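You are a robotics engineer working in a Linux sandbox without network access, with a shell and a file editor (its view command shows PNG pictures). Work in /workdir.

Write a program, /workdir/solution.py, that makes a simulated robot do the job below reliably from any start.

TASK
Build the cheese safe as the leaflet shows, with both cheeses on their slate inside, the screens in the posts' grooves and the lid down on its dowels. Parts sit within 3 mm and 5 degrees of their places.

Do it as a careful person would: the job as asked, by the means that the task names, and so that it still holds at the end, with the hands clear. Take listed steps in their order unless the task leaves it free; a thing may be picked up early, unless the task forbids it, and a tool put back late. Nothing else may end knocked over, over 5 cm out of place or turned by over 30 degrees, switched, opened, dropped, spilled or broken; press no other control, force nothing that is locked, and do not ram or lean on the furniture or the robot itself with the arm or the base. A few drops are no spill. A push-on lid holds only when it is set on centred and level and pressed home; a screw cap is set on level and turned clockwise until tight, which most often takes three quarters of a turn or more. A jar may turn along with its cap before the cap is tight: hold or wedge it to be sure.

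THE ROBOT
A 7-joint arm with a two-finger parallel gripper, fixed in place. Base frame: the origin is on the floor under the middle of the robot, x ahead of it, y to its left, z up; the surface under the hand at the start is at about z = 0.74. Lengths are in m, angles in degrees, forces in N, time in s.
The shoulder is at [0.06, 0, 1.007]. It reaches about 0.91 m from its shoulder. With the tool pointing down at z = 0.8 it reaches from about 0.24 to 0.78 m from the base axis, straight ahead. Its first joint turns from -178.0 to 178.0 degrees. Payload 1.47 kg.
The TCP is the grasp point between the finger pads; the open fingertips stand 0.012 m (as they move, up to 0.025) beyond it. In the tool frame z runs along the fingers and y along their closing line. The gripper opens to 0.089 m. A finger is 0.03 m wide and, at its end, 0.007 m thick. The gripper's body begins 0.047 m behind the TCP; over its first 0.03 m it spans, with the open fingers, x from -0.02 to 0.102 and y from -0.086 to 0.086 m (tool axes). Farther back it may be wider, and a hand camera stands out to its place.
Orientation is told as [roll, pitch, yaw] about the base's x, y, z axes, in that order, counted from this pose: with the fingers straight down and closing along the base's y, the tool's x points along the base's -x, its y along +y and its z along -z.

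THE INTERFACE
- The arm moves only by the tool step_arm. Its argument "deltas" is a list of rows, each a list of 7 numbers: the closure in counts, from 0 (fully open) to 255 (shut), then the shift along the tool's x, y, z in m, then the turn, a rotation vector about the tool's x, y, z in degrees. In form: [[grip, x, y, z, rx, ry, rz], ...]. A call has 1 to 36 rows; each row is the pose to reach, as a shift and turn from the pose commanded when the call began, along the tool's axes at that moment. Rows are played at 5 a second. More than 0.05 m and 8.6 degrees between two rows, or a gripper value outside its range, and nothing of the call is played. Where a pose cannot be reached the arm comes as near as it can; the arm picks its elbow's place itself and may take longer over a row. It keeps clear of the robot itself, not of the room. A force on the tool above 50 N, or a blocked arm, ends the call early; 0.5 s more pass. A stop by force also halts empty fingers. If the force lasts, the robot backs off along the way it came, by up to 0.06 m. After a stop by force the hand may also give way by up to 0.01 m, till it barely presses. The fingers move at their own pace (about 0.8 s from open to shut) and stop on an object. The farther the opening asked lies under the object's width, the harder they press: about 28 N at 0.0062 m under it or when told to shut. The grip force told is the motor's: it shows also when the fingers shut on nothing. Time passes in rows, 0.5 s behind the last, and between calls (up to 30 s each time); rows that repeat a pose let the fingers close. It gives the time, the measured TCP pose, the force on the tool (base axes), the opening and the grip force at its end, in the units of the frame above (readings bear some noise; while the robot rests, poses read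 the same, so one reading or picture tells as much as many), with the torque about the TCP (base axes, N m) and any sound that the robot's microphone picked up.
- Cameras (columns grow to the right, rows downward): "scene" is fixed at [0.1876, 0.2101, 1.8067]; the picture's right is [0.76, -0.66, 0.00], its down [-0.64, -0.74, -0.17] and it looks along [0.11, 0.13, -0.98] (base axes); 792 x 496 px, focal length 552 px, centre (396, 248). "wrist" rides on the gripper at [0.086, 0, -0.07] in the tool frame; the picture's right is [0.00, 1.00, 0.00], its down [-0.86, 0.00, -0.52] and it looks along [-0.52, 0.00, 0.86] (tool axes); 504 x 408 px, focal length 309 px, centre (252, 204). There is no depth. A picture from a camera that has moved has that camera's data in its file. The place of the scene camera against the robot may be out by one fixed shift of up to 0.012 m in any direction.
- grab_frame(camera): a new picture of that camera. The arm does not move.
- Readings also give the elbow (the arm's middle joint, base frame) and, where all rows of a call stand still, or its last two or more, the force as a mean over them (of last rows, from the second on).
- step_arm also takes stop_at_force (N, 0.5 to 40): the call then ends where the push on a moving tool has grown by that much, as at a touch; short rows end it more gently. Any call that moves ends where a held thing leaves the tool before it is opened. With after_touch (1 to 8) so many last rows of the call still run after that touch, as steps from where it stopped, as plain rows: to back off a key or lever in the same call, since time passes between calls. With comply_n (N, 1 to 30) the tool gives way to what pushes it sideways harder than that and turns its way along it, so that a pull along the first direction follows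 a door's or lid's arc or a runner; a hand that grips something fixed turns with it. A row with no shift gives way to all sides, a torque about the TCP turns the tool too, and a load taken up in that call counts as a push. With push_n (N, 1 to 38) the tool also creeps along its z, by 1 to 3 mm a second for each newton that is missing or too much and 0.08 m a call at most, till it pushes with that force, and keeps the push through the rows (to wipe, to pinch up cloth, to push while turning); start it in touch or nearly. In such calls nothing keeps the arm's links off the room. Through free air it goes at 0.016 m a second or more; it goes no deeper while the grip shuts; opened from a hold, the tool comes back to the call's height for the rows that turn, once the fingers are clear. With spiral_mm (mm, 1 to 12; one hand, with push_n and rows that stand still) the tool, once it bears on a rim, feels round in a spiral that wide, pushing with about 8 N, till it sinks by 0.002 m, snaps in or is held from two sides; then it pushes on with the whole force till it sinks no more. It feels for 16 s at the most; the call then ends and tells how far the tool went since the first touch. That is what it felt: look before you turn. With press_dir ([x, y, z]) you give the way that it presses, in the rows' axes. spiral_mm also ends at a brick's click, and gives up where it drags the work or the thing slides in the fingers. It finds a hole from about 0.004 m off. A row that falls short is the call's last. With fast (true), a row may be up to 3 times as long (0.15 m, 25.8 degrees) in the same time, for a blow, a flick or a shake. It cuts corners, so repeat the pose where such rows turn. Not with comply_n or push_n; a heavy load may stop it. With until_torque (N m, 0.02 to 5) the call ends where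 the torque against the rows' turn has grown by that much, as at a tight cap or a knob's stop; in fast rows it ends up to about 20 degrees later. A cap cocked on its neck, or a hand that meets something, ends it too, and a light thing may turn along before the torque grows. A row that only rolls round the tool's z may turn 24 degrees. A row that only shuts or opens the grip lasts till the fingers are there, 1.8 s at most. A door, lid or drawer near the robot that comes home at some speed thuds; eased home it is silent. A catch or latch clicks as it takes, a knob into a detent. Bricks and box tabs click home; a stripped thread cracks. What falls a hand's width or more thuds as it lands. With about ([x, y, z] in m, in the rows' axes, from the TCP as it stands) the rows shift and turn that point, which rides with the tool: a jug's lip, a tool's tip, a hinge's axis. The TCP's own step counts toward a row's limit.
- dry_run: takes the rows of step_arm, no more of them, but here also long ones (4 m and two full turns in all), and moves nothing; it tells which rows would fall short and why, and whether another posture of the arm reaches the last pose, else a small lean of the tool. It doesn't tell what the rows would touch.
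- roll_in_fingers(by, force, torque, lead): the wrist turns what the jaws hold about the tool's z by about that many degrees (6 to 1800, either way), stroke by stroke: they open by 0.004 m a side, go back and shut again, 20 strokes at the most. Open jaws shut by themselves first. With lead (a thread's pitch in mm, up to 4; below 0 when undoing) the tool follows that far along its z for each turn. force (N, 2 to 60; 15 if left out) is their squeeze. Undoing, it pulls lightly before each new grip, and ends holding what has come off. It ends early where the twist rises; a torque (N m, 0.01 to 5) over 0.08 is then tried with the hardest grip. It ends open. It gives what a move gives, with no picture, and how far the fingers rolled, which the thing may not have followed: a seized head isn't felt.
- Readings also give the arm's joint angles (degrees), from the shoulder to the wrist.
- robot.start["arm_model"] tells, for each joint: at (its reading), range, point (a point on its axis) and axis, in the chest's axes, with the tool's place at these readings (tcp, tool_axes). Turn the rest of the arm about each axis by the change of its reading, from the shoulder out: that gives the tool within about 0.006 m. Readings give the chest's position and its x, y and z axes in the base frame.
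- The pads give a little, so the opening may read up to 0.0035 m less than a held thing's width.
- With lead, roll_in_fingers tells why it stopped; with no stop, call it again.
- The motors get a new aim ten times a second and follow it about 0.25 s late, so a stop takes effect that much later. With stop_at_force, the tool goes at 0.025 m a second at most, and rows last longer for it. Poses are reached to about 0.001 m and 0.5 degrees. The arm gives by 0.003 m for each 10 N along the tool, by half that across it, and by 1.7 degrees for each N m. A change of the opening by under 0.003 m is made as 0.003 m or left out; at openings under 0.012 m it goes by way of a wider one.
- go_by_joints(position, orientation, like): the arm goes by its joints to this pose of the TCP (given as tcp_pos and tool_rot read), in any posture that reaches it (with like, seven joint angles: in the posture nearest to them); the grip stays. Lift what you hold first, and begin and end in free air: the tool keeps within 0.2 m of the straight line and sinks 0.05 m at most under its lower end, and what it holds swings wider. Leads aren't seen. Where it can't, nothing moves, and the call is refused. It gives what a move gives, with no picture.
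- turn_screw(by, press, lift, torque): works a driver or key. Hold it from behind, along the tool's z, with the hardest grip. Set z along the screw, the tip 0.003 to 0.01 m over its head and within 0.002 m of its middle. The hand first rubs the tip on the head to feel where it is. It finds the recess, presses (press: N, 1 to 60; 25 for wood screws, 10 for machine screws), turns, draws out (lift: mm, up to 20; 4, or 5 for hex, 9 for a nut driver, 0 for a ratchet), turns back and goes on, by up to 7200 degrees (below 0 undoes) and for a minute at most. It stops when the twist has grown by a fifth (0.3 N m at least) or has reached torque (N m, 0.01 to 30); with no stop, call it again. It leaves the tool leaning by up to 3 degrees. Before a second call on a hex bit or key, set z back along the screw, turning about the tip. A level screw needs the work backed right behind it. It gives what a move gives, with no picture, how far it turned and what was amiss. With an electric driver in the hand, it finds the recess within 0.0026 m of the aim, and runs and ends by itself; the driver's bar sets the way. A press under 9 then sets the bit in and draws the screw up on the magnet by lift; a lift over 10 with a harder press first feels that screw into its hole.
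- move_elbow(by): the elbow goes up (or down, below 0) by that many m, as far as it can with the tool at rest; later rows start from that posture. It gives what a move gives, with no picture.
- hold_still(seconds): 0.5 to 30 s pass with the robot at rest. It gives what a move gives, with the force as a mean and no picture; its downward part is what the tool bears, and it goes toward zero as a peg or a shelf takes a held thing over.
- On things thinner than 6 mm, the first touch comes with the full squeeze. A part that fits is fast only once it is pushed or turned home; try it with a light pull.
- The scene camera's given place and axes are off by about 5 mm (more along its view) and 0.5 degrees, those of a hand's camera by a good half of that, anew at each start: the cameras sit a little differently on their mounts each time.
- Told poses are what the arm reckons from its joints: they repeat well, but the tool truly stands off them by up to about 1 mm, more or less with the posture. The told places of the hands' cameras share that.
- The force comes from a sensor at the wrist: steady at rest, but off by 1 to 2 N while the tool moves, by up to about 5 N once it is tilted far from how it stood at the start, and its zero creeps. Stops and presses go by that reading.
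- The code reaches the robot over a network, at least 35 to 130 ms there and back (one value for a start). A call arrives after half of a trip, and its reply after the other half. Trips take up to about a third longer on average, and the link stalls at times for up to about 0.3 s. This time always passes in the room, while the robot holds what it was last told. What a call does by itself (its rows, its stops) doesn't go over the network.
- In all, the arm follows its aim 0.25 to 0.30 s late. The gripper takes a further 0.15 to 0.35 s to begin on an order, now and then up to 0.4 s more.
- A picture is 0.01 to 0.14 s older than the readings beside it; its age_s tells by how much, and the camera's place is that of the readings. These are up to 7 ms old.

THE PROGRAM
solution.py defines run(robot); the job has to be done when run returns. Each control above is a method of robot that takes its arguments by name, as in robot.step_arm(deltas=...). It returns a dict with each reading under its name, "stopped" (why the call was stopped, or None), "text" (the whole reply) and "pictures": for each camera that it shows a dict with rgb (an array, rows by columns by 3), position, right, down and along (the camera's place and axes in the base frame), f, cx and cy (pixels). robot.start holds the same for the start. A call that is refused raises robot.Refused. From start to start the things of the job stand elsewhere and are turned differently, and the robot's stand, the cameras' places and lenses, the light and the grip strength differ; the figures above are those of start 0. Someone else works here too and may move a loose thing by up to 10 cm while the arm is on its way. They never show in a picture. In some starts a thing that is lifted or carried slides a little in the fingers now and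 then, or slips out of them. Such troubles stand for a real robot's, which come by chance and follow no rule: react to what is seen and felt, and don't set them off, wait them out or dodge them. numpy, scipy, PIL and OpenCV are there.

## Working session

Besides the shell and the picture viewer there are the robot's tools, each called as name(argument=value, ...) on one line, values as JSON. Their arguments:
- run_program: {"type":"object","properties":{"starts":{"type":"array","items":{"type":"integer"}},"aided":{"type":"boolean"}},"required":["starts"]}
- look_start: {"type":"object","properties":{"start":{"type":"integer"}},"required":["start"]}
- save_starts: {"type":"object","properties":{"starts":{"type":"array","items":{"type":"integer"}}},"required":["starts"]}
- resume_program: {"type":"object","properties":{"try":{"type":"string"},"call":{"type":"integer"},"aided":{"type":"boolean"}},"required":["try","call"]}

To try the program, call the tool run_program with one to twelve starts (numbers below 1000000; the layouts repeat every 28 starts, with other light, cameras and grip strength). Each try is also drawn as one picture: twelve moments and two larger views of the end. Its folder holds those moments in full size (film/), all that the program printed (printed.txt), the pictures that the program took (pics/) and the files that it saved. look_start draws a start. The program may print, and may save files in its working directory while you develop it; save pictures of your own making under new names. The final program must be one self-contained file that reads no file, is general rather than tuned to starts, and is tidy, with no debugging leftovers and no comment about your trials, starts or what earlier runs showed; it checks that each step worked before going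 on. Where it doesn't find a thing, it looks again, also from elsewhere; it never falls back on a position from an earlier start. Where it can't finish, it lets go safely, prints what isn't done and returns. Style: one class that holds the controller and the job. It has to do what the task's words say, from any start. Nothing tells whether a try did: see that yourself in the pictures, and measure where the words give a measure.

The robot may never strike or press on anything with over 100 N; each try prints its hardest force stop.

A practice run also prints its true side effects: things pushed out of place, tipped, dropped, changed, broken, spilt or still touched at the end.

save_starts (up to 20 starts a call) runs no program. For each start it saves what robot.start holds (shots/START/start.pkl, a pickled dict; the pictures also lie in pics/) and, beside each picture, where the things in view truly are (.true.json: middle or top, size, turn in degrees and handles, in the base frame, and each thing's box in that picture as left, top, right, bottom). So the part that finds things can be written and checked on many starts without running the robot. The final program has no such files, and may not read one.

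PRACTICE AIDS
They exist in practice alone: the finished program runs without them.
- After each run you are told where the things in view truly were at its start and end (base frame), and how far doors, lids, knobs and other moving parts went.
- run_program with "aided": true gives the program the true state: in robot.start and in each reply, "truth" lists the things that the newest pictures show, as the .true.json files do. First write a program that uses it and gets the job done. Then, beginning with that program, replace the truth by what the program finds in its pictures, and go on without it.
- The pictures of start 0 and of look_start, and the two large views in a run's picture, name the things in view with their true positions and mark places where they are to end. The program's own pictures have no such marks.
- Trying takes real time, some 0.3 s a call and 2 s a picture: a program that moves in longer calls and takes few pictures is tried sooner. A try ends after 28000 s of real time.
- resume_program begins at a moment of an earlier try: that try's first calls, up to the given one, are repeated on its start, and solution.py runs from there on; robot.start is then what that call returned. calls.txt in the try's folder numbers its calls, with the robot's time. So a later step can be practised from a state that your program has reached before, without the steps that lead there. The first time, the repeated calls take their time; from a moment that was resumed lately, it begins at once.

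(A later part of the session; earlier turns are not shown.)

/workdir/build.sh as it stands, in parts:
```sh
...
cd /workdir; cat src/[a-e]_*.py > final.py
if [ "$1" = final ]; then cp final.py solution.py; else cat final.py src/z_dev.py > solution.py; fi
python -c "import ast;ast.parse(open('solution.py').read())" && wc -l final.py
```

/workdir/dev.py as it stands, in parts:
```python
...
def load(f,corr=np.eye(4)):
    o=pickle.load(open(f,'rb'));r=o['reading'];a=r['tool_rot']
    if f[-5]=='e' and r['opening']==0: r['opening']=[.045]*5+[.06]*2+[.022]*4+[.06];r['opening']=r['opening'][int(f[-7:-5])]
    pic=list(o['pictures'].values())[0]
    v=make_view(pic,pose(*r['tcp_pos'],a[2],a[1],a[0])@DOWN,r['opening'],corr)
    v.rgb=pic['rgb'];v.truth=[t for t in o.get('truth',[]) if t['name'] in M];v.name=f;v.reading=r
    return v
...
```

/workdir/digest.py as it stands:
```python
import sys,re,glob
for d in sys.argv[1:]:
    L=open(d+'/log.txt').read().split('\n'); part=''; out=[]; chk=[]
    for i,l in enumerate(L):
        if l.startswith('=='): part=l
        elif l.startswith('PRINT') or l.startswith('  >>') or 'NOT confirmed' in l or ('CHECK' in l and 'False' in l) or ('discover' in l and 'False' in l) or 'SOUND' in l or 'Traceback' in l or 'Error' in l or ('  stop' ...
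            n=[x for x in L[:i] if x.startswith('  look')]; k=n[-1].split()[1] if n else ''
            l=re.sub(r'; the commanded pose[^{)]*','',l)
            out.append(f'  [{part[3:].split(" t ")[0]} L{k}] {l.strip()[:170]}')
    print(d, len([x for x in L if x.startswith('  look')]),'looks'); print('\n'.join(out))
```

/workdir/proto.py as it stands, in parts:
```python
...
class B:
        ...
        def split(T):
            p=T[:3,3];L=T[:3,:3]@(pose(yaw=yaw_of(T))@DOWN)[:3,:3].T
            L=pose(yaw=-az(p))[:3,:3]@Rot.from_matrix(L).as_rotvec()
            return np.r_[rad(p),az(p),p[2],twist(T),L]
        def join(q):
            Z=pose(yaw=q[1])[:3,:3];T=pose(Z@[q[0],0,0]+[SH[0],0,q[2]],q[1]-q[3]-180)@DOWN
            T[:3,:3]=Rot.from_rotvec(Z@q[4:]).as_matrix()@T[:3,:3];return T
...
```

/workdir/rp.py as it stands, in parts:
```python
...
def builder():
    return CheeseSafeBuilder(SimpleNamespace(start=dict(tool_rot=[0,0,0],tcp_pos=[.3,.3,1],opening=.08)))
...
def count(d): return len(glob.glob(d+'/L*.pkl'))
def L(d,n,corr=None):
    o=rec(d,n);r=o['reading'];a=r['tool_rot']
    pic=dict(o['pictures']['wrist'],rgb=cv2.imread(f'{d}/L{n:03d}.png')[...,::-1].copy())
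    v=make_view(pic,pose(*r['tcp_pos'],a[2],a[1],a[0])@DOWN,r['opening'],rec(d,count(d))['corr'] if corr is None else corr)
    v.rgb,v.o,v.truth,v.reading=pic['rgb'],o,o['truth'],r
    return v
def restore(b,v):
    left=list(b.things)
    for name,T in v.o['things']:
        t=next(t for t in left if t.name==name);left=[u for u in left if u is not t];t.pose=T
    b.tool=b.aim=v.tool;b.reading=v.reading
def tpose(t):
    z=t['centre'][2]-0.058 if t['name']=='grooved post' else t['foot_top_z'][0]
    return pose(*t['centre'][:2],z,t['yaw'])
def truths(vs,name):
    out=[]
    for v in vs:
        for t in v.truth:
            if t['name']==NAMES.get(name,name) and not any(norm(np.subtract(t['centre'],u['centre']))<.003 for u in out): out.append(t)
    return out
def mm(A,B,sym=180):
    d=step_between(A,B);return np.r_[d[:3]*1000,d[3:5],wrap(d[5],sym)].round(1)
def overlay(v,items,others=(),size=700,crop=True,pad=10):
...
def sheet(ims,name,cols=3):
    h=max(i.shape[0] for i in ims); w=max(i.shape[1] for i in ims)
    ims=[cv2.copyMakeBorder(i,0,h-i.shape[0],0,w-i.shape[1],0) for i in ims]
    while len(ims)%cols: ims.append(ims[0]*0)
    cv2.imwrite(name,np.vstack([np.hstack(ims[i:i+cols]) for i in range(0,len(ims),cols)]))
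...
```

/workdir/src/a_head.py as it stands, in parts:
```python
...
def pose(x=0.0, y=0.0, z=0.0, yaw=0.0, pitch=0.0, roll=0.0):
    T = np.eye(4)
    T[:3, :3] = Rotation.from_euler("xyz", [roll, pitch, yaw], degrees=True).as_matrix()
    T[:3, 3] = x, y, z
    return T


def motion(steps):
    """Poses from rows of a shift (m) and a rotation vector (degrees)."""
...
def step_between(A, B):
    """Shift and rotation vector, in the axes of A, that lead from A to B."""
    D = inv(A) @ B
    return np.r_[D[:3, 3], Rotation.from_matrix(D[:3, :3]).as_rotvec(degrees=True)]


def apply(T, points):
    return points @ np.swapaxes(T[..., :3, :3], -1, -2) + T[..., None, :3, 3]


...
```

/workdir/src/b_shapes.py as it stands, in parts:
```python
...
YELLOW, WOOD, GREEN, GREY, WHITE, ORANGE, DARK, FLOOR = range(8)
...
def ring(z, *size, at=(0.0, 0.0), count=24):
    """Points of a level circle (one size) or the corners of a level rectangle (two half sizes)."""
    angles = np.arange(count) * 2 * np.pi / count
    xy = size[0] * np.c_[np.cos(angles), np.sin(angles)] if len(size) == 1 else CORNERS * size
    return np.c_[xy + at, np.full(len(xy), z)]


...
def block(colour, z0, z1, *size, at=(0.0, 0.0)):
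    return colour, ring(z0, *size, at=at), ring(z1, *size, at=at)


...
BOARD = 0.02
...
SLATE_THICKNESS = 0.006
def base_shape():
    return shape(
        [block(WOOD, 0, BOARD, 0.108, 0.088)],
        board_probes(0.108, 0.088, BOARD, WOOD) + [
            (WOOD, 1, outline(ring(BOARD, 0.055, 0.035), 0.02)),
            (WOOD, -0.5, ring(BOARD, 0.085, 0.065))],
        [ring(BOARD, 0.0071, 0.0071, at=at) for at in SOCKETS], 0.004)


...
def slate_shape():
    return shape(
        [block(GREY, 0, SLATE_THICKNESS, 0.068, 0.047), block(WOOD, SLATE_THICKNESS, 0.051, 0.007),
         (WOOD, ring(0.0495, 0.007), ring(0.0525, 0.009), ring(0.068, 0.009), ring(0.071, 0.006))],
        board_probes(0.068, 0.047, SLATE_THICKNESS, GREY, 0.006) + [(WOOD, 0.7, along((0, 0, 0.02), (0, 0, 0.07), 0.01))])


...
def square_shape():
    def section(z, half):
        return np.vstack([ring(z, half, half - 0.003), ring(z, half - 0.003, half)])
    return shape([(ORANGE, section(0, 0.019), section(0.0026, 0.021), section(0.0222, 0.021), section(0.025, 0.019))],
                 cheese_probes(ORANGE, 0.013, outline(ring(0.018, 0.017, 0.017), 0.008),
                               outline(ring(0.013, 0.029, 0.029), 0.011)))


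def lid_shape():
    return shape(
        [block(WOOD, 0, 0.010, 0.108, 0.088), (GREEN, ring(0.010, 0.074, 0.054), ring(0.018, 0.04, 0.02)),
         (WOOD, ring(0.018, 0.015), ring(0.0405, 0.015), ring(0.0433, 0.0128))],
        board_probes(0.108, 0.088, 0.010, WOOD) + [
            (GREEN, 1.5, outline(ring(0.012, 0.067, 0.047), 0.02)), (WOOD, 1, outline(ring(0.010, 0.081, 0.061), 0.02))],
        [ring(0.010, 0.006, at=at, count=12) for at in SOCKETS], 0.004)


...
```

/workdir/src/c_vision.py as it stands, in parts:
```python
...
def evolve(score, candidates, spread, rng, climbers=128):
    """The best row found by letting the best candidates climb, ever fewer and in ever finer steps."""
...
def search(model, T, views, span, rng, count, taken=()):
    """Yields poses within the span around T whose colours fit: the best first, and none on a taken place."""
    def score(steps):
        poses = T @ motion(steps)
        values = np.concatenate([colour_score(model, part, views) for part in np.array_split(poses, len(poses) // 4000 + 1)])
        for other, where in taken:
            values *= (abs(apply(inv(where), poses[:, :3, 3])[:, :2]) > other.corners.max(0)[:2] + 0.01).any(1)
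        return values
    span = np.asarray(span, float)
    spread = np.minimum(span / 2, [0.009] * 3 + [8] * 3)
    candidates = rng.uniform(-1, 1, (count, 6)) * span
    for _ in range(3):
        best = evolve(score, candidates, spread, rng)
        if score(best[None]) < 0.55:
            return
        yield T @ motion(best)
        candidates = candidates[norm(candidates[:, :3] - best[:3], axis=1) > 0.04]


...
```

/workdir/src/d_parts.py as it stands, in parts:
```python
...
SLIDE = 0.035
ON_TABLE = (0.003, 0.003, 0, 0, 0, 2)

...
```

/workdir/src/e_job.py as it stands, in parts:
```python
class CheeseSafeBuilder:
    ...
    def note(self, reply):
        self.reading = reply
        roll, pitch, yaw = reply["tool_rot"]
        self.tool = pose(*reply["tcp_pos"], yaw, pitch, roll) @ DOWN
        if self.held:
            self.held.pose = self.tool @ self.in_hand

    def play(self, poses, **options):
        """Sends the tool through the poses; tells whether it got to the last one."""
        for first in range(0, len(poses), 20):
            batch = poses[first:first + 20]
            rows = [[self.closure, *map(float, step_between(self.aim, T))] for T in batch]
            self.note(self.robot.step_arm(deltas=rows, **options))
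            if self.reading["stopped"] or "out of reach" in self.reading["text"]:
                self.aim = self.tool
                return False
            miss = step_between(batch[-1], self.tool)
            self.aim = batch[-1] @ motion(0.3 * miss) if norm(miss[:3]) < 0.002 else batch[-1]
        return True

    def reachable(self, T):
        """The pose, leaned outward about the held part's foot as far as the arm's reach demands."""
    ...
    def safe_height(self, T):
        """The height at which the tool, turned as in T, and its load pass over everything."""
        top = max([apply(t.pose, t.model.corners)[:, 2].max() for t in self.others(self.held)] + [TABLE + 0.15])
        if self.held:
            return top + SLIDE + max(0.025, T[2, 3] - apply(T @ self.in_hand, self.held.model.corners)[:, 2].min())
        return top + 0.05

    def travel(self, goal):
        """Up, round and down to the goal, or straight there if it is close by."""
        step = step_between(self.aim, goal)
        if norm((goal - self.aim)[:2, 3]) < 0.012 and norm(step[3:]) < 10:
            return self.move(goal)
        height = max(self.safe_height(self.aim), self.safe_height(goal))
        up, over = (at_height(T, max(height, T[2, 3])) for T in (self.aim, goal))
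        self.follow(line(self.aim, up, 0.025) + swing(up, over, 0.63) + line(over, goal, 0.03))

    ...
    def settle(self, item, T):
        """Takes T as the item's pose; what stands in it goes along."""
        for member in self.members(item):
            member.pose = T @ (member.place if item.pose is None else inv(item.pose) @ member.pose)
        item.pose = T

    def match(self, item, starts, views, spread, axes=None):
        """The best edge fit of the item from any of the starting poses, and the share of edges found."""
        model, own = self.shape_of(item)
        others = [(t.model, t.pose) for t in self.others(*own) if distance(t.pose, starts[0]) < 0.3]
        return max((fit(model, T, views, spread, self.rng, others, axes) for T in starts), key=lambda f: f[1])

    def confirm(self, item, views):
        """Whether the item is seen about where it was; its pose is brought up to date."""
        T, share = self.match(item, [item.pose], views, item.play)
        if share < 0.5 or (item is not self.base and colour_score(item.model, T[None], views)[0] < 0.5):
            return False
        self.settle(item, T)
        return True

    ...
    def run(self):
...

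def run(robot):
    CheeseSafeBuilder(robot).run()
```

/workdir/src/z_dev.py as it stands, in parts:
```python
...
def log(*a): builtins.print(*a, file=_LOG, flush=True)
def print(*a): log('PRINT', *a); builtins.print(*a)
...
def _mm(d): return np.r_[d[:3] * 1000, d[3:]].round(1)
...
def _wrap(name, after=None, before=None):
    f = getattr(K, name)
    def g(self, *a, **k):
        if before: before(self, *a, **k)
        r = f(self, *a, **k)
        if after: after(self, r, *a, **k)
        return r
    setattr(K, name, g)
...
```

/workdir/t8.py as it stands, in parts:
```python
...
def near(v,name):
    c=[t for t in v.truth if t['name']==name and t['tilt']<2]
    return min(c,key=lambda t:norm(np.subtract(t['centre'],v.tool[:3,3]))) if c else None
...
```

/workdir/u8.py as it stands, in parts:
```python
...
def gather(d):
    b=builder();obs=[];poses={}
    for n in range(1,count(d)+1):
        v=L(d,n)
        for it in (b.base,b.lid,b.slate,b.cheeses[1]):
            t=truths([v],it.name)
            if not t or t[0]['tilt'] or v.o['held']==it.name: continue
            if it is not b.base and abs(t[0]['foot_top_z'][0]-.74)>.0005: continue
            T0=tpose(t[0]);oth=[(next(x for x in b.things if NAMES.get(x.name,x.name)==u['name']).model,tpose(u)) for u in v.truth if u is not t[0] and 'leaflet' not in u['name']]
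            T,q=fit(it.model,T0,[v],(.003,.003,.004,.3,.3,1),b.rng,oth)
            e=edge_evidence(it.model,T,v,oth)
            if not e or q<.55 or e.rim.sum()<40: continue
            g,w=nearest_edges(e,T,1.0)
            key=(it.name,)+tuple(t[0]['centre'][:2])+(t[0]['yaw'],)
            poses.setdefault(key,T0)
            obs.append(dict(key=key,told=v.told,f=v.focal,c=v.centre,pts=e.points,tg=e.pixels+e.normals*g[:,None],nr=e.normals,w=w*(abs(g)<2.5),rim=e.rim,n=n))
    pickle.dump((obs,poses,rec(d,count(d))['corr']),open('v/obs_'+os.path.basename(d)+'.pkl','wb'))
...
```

```bash
cd /workdir && cat > u9.py <<'E'
from rp import *
from scipy.optimize import least_squares
def groups(o):
    p=o['pts'];nm=o['key'][0];ax=abs(p[:,0]);ay=abs(p[:,1]);z=p[:,2];at=lambda h:abs(z-h)<1e-4
    if nm=='base':
        edge=(ax>.1079)|(ay>.0879);return dict(Btop=at(.02)&edge&o['rim'],Bhole=at(.02)&~edge,Bfoot=at(0))
    if nm=='lid':
        edge=(ax>.1079)|(ay>.0879);gr=(ax<.0741)&(ay<.0541);return dict(Ltop=at(.01)&edge&o['rim'],Lgreen=at(.01)&gr,Lhole=at(.01)&~edge&~gr,Lfoot=at(0),Lknob=(z>.03)&o['rim'])
    if nm=='slate': return dict(Stop=at(.006)&o['rim']&(np.hypot(ax,ay)>.02),Sfoot=at(0),Sknob=(z>.052)&o['rim'])
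    return dict(Qtop=(z>.022)&o['rim'],Qside=(z>.003)&(z<.022)&o['rim'],Qfoot=(z<.003)&o['rim'])
for f in sorted(glob.glob('v/obs_*.pkl')):
    obs,poses,corr=pickle.load(open(f,'rb'));keys=list(poses)
    def one(o,x):
        C=motion(np.r_[x[:3]/1000,x[3:6]]);k=keys.index(o['key']);T=poses[o['key']]@pose(x[6+3*k]/1000,x[7+3*k]/1000,0,x[8+3*k])
        l=apply(inv(o['told']@C)@T,o['pts']);px=l[:,:2]/l[:,2:]*o['f']+o['c']
        return ((o['tg']-px)*o['nr']).sum(1),l[:,2]
    def res(x): return np.r_[np.concatenate([one(o,x)[0]*np.sqrt(o['w'])*(1 if o['key'][0] in('base','lid') else .05) for o in obs]),x*.02]
    x=least_squares(res,np.zeros(6+3*len(keys)),loss='soft_l1',f_scale=.3).x
    acc={}
    for o in obs:
        r,z=one(o,x)
        for g,m in groups(o).items():
            m=m&(o['w']>.08);acc.setdefault(g,[]).append(np.c_[r[m],z[m]])
    s=''
    for g,a in acc.items():
        a=np.vstack(a);near=a[a[:,1]<.2];far=a[a[:,1]>=.25]
        s+=f" {g} {np.median(near[:,0]) if len(near)>5 else np.nan:.1f}/{np.median(far[:,0]) if len(far)>5 else np.nan:.1f}"
    print(f[6:-4],x[:6].round(1),' '.join(sorted(s.replace(' B','|B').replace(' L','|L').replace(' S','|S').replace(' Q','|Q').split('|'))))
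E
OMP_NUM_THREADS=1 python u9.py
```

```text
015_start10 [ 2.2 -0.8 -1.4 -0.1 -0.1 -0. ]  Bfoot nan/-0.5 Bhole 0.1/0.4 Btop -0.1/0.1 Lfoot nan/-0.2 Lgreen nan/-0.3 Lhole nan/0.9 Lknob nan/-0.1 Ltop nan/-0.1 Qfoot nan/-0.5 Qside nan/-0.4 Qtop nan/-0.0 Sfoot nan/-0.6 Sknob nan/0.2 Stop nan/-0.6
015_start3 [ 3.3  0.5 -2.5  0.2  0.1 -0.2]  Bfoot -0.0/-0.3 Bhole -0.1/0.2 Btop 0.3/0.1 Lfoot nan/-0.6 Lgreen -0.5/-0.2 Lhole 0.3/0.6 Lknob -0.3/-0.2 Ltop -0.6/-0.2 Qfoot -0.6/-0.5 Qside 0.1/-0.7 Qtop -0.3/0.0 Sfoot -0.5/-0.8 Sknob 0.4/0.2 Stop -0.7/-0.4
015_start4 [-1.5 -0.2  2.5  0.2  0.2 -0.2]  Bfoot nan/-0.3 Bhole nan/0.1 Btop nan/0.1 Lfoot nan/-0.6 Lgreen nan/-0.1 Lhole nan/0.4 Lknob nan/-0.0 Ltop nan/-0.1 Qfoot nan/-0.3 Qside nan/-0.1 Qtop nan/-0.0 Sfoot nan/-0.2 Sknob nan/0.2 Stop nan/-0.2
015_start5 [ 0.6  3.8  1.4 -0.1 -0.3 -0.3]  Bfoot -0.2/-0.5 Bhole -0.0/0.2 Btop 0.3/0.2 Lfoot -1.0/-0.3 Lgreen -0.4/-0.2 Lhole 0.1/0.4 Lknob -0.3/-0.3 Ltop -0.5/-0.2 Qfoot -0.1/-0.7 Qside -0.6/-0.4 Qtop -0.2/-0.1 Sfoot -0.4/-0.4 Sknob 0.5/0.3 Stop -0.3/-0.4
015_start6 [ 1.5 -0.2  1.6 -0.1 -0.2 -0.2]  Bfoot -0.0/-0.3 Bhole -0.6/-0.1 Btop 0.3/0.1 Lfoot -0.6/-0.4 Lgreen -0.1/-0.1 Lhole -0.4/0.2 Lknob -0.4/-0.5 Ltop -0.4/-0.3 Qfoot -1.6/-1.0 Qside -0.7/-0.1 Qtop 0.2/0.6 Sfoot 0.4/-0.9 Sknob 0.1/0.1 Stop -0.8/-0.1
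015_start7 [-0.7  1.6  6.4 -0.4  0.4  0.3]  Bfoot -0.4/-0.4 Bhole -0.2/-0.1 Btop 0.0/0.0 Lfoot nan/-0.4 Lgreen nan/-0.1 Lhole nan/0.1 Lknob nan/-0.1 Ltop nan/-0.2 Qfoot nan/-0.7 Qside nan/-0.5 Qtop nan/0.0 Sfoot nan/-0.4 Sknob nan/-0.0 Stop nan/-0.1
015_start8 [ 1.6  2.6 -0.  -0.2 -0.4 -0.2]  Bfoot nan/-0.3 Bhole nan/0.4 Btop -0.1/0.1 Lfoot nan/-0.2 Lgreen nan/-0.2 Lhole nan/0.9 Lknob nan/-0.1 Ltop nan/-0.1 Qfoot nan/-0.1 Qside nan/-0.4 Qtop nan/-0.4 Sfoot nan/-0.5 Sknob nan/0.2 Stop nan/-0.5
015_start9 [ 0.7  0.7  3.7  0.2 -0.  -0.3]  Bfoot nan/-0.4 Bhole nan/0.7 Btop nan/0.1 Lfoot nan/-0.4 Lgreen nan/-0.3 Lhole nan/1.2 Lknob nan/-0.1 Ltop nan/-0.1 Qfoot nan/-0.6 Qside nan/-0.3 Qtop nan/-0.6 Sfoot nan/-0.8 Sknob nan/0.3 Stop nan/-0.6
016_start10 [ 1.7 -0.7 -1.7 -0.1 -0.  -0. ]  Bfoot 0.1/-0.3 Bhole -0.0/0.3 Btop -0.0/0.2 Lfoot -1.4/-0.5 Lgreen -0.5/-0.2 Lhole 0.3/0.8 Lknob -0.6/-0.3 Ltop -0.6/-0.2 Qfoot -2.0/-0.6 Qside -1.1/-0.1 Qtop 0.2/0.1 Sfoot -0.2/-0.6 Sknob 0.4/0.2 Stop -1.1/-0.7
016_start4 [-1.7 -0.4  2.6  0.2  0.2 -0.2]  Bfoot -0.2/-0.5 Bhole -0.3/0.1 Btop 0.1/0.1 Lfoot -0.4/-0.5 Lgreen -0.3/-0.1 Lhole -0.1/0.3 Lknob -0.1/-0.0 Ltop -0.3/-0.2 Qfoot -1.1/-0.6 Qside -1.0/-0.5 Qtop -0.2/-0.0 Sfoot -0.8/-0.4 Sknob 0.3/-0.0 Stop -0.4/-0.8
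016_start7 [-0.9  1.5  6.3 -0.4  0.4  0.3]  Bfoot -0.6/-0.5 Bhole -0.3/-0.1 Btop 0.2/0.1 Lfoot nan/-0.5 Lgreen -0.1/-0.1 Lhole -0.2/0.1 Lknob -0.6/-0.3 Ltop -0.8/-0.2 Qfoot -0.4/-0.7 Qside -0.4/-0.8 Qtop 0.0/0.1 Sfoot 0.0/-0.5 Sknob 0.2/0.1 Stop -0.7/-0.3
016_start8 [ 1.2  2.9 -0.4 -0.2 -0.3 -0.2]  Bfoot -0.2/-0.5 Bhole 0.2/0.4 Btop -0.0/0.2 Lfoot -0.7/-0.3 Lgreen 0.2/-0.2 Lhole 0.1/0.9 Lknob nan/-0.0 Ltop -0.6/-0.1 Qfoot -0.2/-0.5 Qside -0.9/-0.2 Qtop -0.5/0.4 Sfoot -0.7/-0.7 Sknob 0.2/0.3 Stop -0.9/-0.6
016_start9 [ 0.4  0.9  3.1  0.2  0.  -0.3]  Bfoot -0.8/-0.6 Bhole 0.5/0.5 Btop 0.3/0.3 Lfoot -0.9/-0.4 Lgreen -0.7/-0.3 Lhole 0.5/1.2 Lknob -0.3/-0.1 Ltop -0.4/-0.2 Qfoot -1.3/-0.3 Qside -1.7/0.2 Qtop -0.7/-0.2 Sfoot -0.5/-0.8 Sknob 0.4/0.2 Stop -0.7/-0.6
```

```bash
cd /workdir && sed -i 's|        v=L(d,n)$|        v=L(d,n);G=float(os.environ["G"]);v.tones=((v.rgb.astype(np.float32)/150)**G*12.2*.5/G).astype(np.float32)|; s|runs(.015.,.016.)|runs("016")|' u8.py && rm v/obs_015* && for g in 1.0 2.0; do echo G=$g; G=$g OMP_NUM_THREADS=1 python u8.py; OMP_NUM_THREADS=1 python u9.py; done
```

```text
G=1.0
016_start10 [ 1.7 -0.7 -1.8 -0.1 -0.  -0. ]  Bfoot 0.1/-0.3 Bhole -0.2/0.1 Btop 0.0/0.1 Lfoot -1.5/-0.5 Lgreen -0.4/-0.1 Lhole 0.1/0.6 Lknob -0.6/-0.3 Ltop -0.7/-0.2 Qfoot -2.1/-0.6 Qside -1.2/-0.2 Qtop 0.4/0.1 Sfoot -0.1/-0.6 Sknob 0.4/0.1 Stop -0.9/-0.5
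016_start4 [-1.7 -0.3  2.6  0.2  0.2 -0.2]  Bfoot -0.2/-0.5 Bhole -0.3/0.0 Btop 0.1/0.1 Lfoot -0.4/-0.5 Lgreen -0.2/-0.1 Lhole -0.2/0.2 Lknob -0.1/-0.0 Ltop -0.3/-0.2 Qfoot -1.2/-0.6 Qside -1.0/-0.6 Qtop -0.1/0.0 Sfoot -1.0/-0.4 Sknob 0.4/0.0 Stop -0.4/-0.6
016_start7 [-0.9  1.5  6.3 -0.4  0.4  0.3]  Bfoot -0.6/-0.5 Bhole -0.3/-0.1 Btop 0.2/0.1 Lfoot nan/-0.5 Lgreen -0.1/-0.1 Lhole -0.2/0.1 Lknob -0.6/-0.3 Ltop -0.7/-0.3 Qfoot -0.4/-0.7 Qside -0.4/-0.8 Qtop 0.0/0.0 Sfoot 0.0/-0.6 Sknob 0.3/0.0 Stop -0.8/-0.3
016_start8 [ 1.2  3.  -0.5 -0.2 -0.3 -0.2]  Bfoot -0.2/-0.5 Bhole 0.0/0.2 Btop -0.0/0.2 Lfoot -0.9/-0.3 Lgreen 0.2/-0.2 Lhole -0.1/0.6 Lknob nan/-0.1 Ltop -0.8/-0.1 Qfoot -0.2/-0.5 Qside -0.8/-0.2 Qtop -0.4/0.4 Sfoot -0.6/-0.6 Sknob 0.1/0.3 Stop -0.8/-0.4
016_start9 [ 0.5  1.   3.   0.2  0.  -0.3]  Bfoot -0.8/-0.6 Bhole 0.3/0.3 Btop 0.3/0.3 Lfoot -1.3/-0.5 Lgreen -0.6/-0.2 Lhole 0.2/0.9 Lknob -0.2/-0.1 Ltop -0.4/-0.2 Qfoot -1.4/-0.4 Qside -1.7/0.2 Qtop -0.7/-0.3 Sfoot -0.4/-0.9 Sknob 0.5/0.1 Stop -0.4/-0.5
G=2.0
016_start10 [ 1.7 -0.7 -1.9 -0.1 -0.  -0. ]  Bfoot 0.0/-0.2 Bhole -0.6/-0.1 Btop 0.1/0.1 Lfoot nan/-0.3 Lgreen -0.3/-0.1 Lhole -0.1/0.3 Lknob -0.6/-0.3 Ltop -0.7/-0.3 Qfoot -2.5/-0.6 Qside -1.7/-0.3 Qtop 0.1/-0.5 Sfoot 0.1/-0.4 Sknob 0.4/-0.0 Stop -0.6/-0.3
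016_start4 [-1.7 -0.3  2.6  0.2  0.2 -0.2]  Bfoot -0.2/-0.5 Bhole -0.4/-0.1 Btop 0.1/0.1 Lfoot nan/-0.5 Lgreen -0.1/-0.0 Lhole -0.3/0.1 Lknob -0.1/-0.1 Ltop -0.3/-0.2 Qfoot -1.2/-0.7 Qside -1.0/-0.7 Qtop -0.1/0.0 Sfoot -1.5/-0.4 Sknob 0.5/0.0 Stop -0.2/-0.4
016_start7 [-0.9  1.5  6.3 -0.4  0.4  0.3]  Bfoot -0.7/-0.5 Bhole -0.4/-0.1 Btop 0.2/0.1 Lfoot nan/-0.5 Lgreen -0.1/-0.1 Lhole -0.2/0.1 Lknob -0.6/-0.3 Ltop -0.7/-0.3 Qfoot -0.5/-0.8 Qside -0.5/-0.8 Qtop -0.0/0.0 Sfoot 0.0/-0.6 Sknob 0.3/-0.1 Stop -0.8/-0.2
016_start8 [ 1.2  3.  -0.6 -0.2 -0.3 -0.2]  Bfoot -0.2/-0.5 Bhole -0.1/-0.0 Btop -0.0/0.1 Lfoot -1.3/-0.3 Lgreen 0.2/-0.1 Lhole -0.4/0.3 Lknob nan/-0.2 Ltop -0.9/-0.2 Qfoot -0.3/-0.6 Qside -0.9/-0.2 Qtop -0.2/0.4 Sfoot -0.5/-0.5 Sknob -0.0/0.1 Stop -0.5/-0.2
016_start9 [ 0.5  1.1  2.8  0.2  0.  -0.3]  Bfoot -0.9/-0.5 Bhole -0.1/-0.0 Btop 0.3/0.2 Lfoot -1.7/-0.8 Lgreen -0.4/-0.1 Lhole -0.1/0.3 Lknob -0.2/-0.2 Ltop -0.5/-0.3 Qfoot -1.6/-0.5 Qside -1.9/-1.0 Qtop -0.7/-0.4 Sfoot -0.1/-0.6 Sknob 0.4/-0.1 Stop 0.1/-0.2
```

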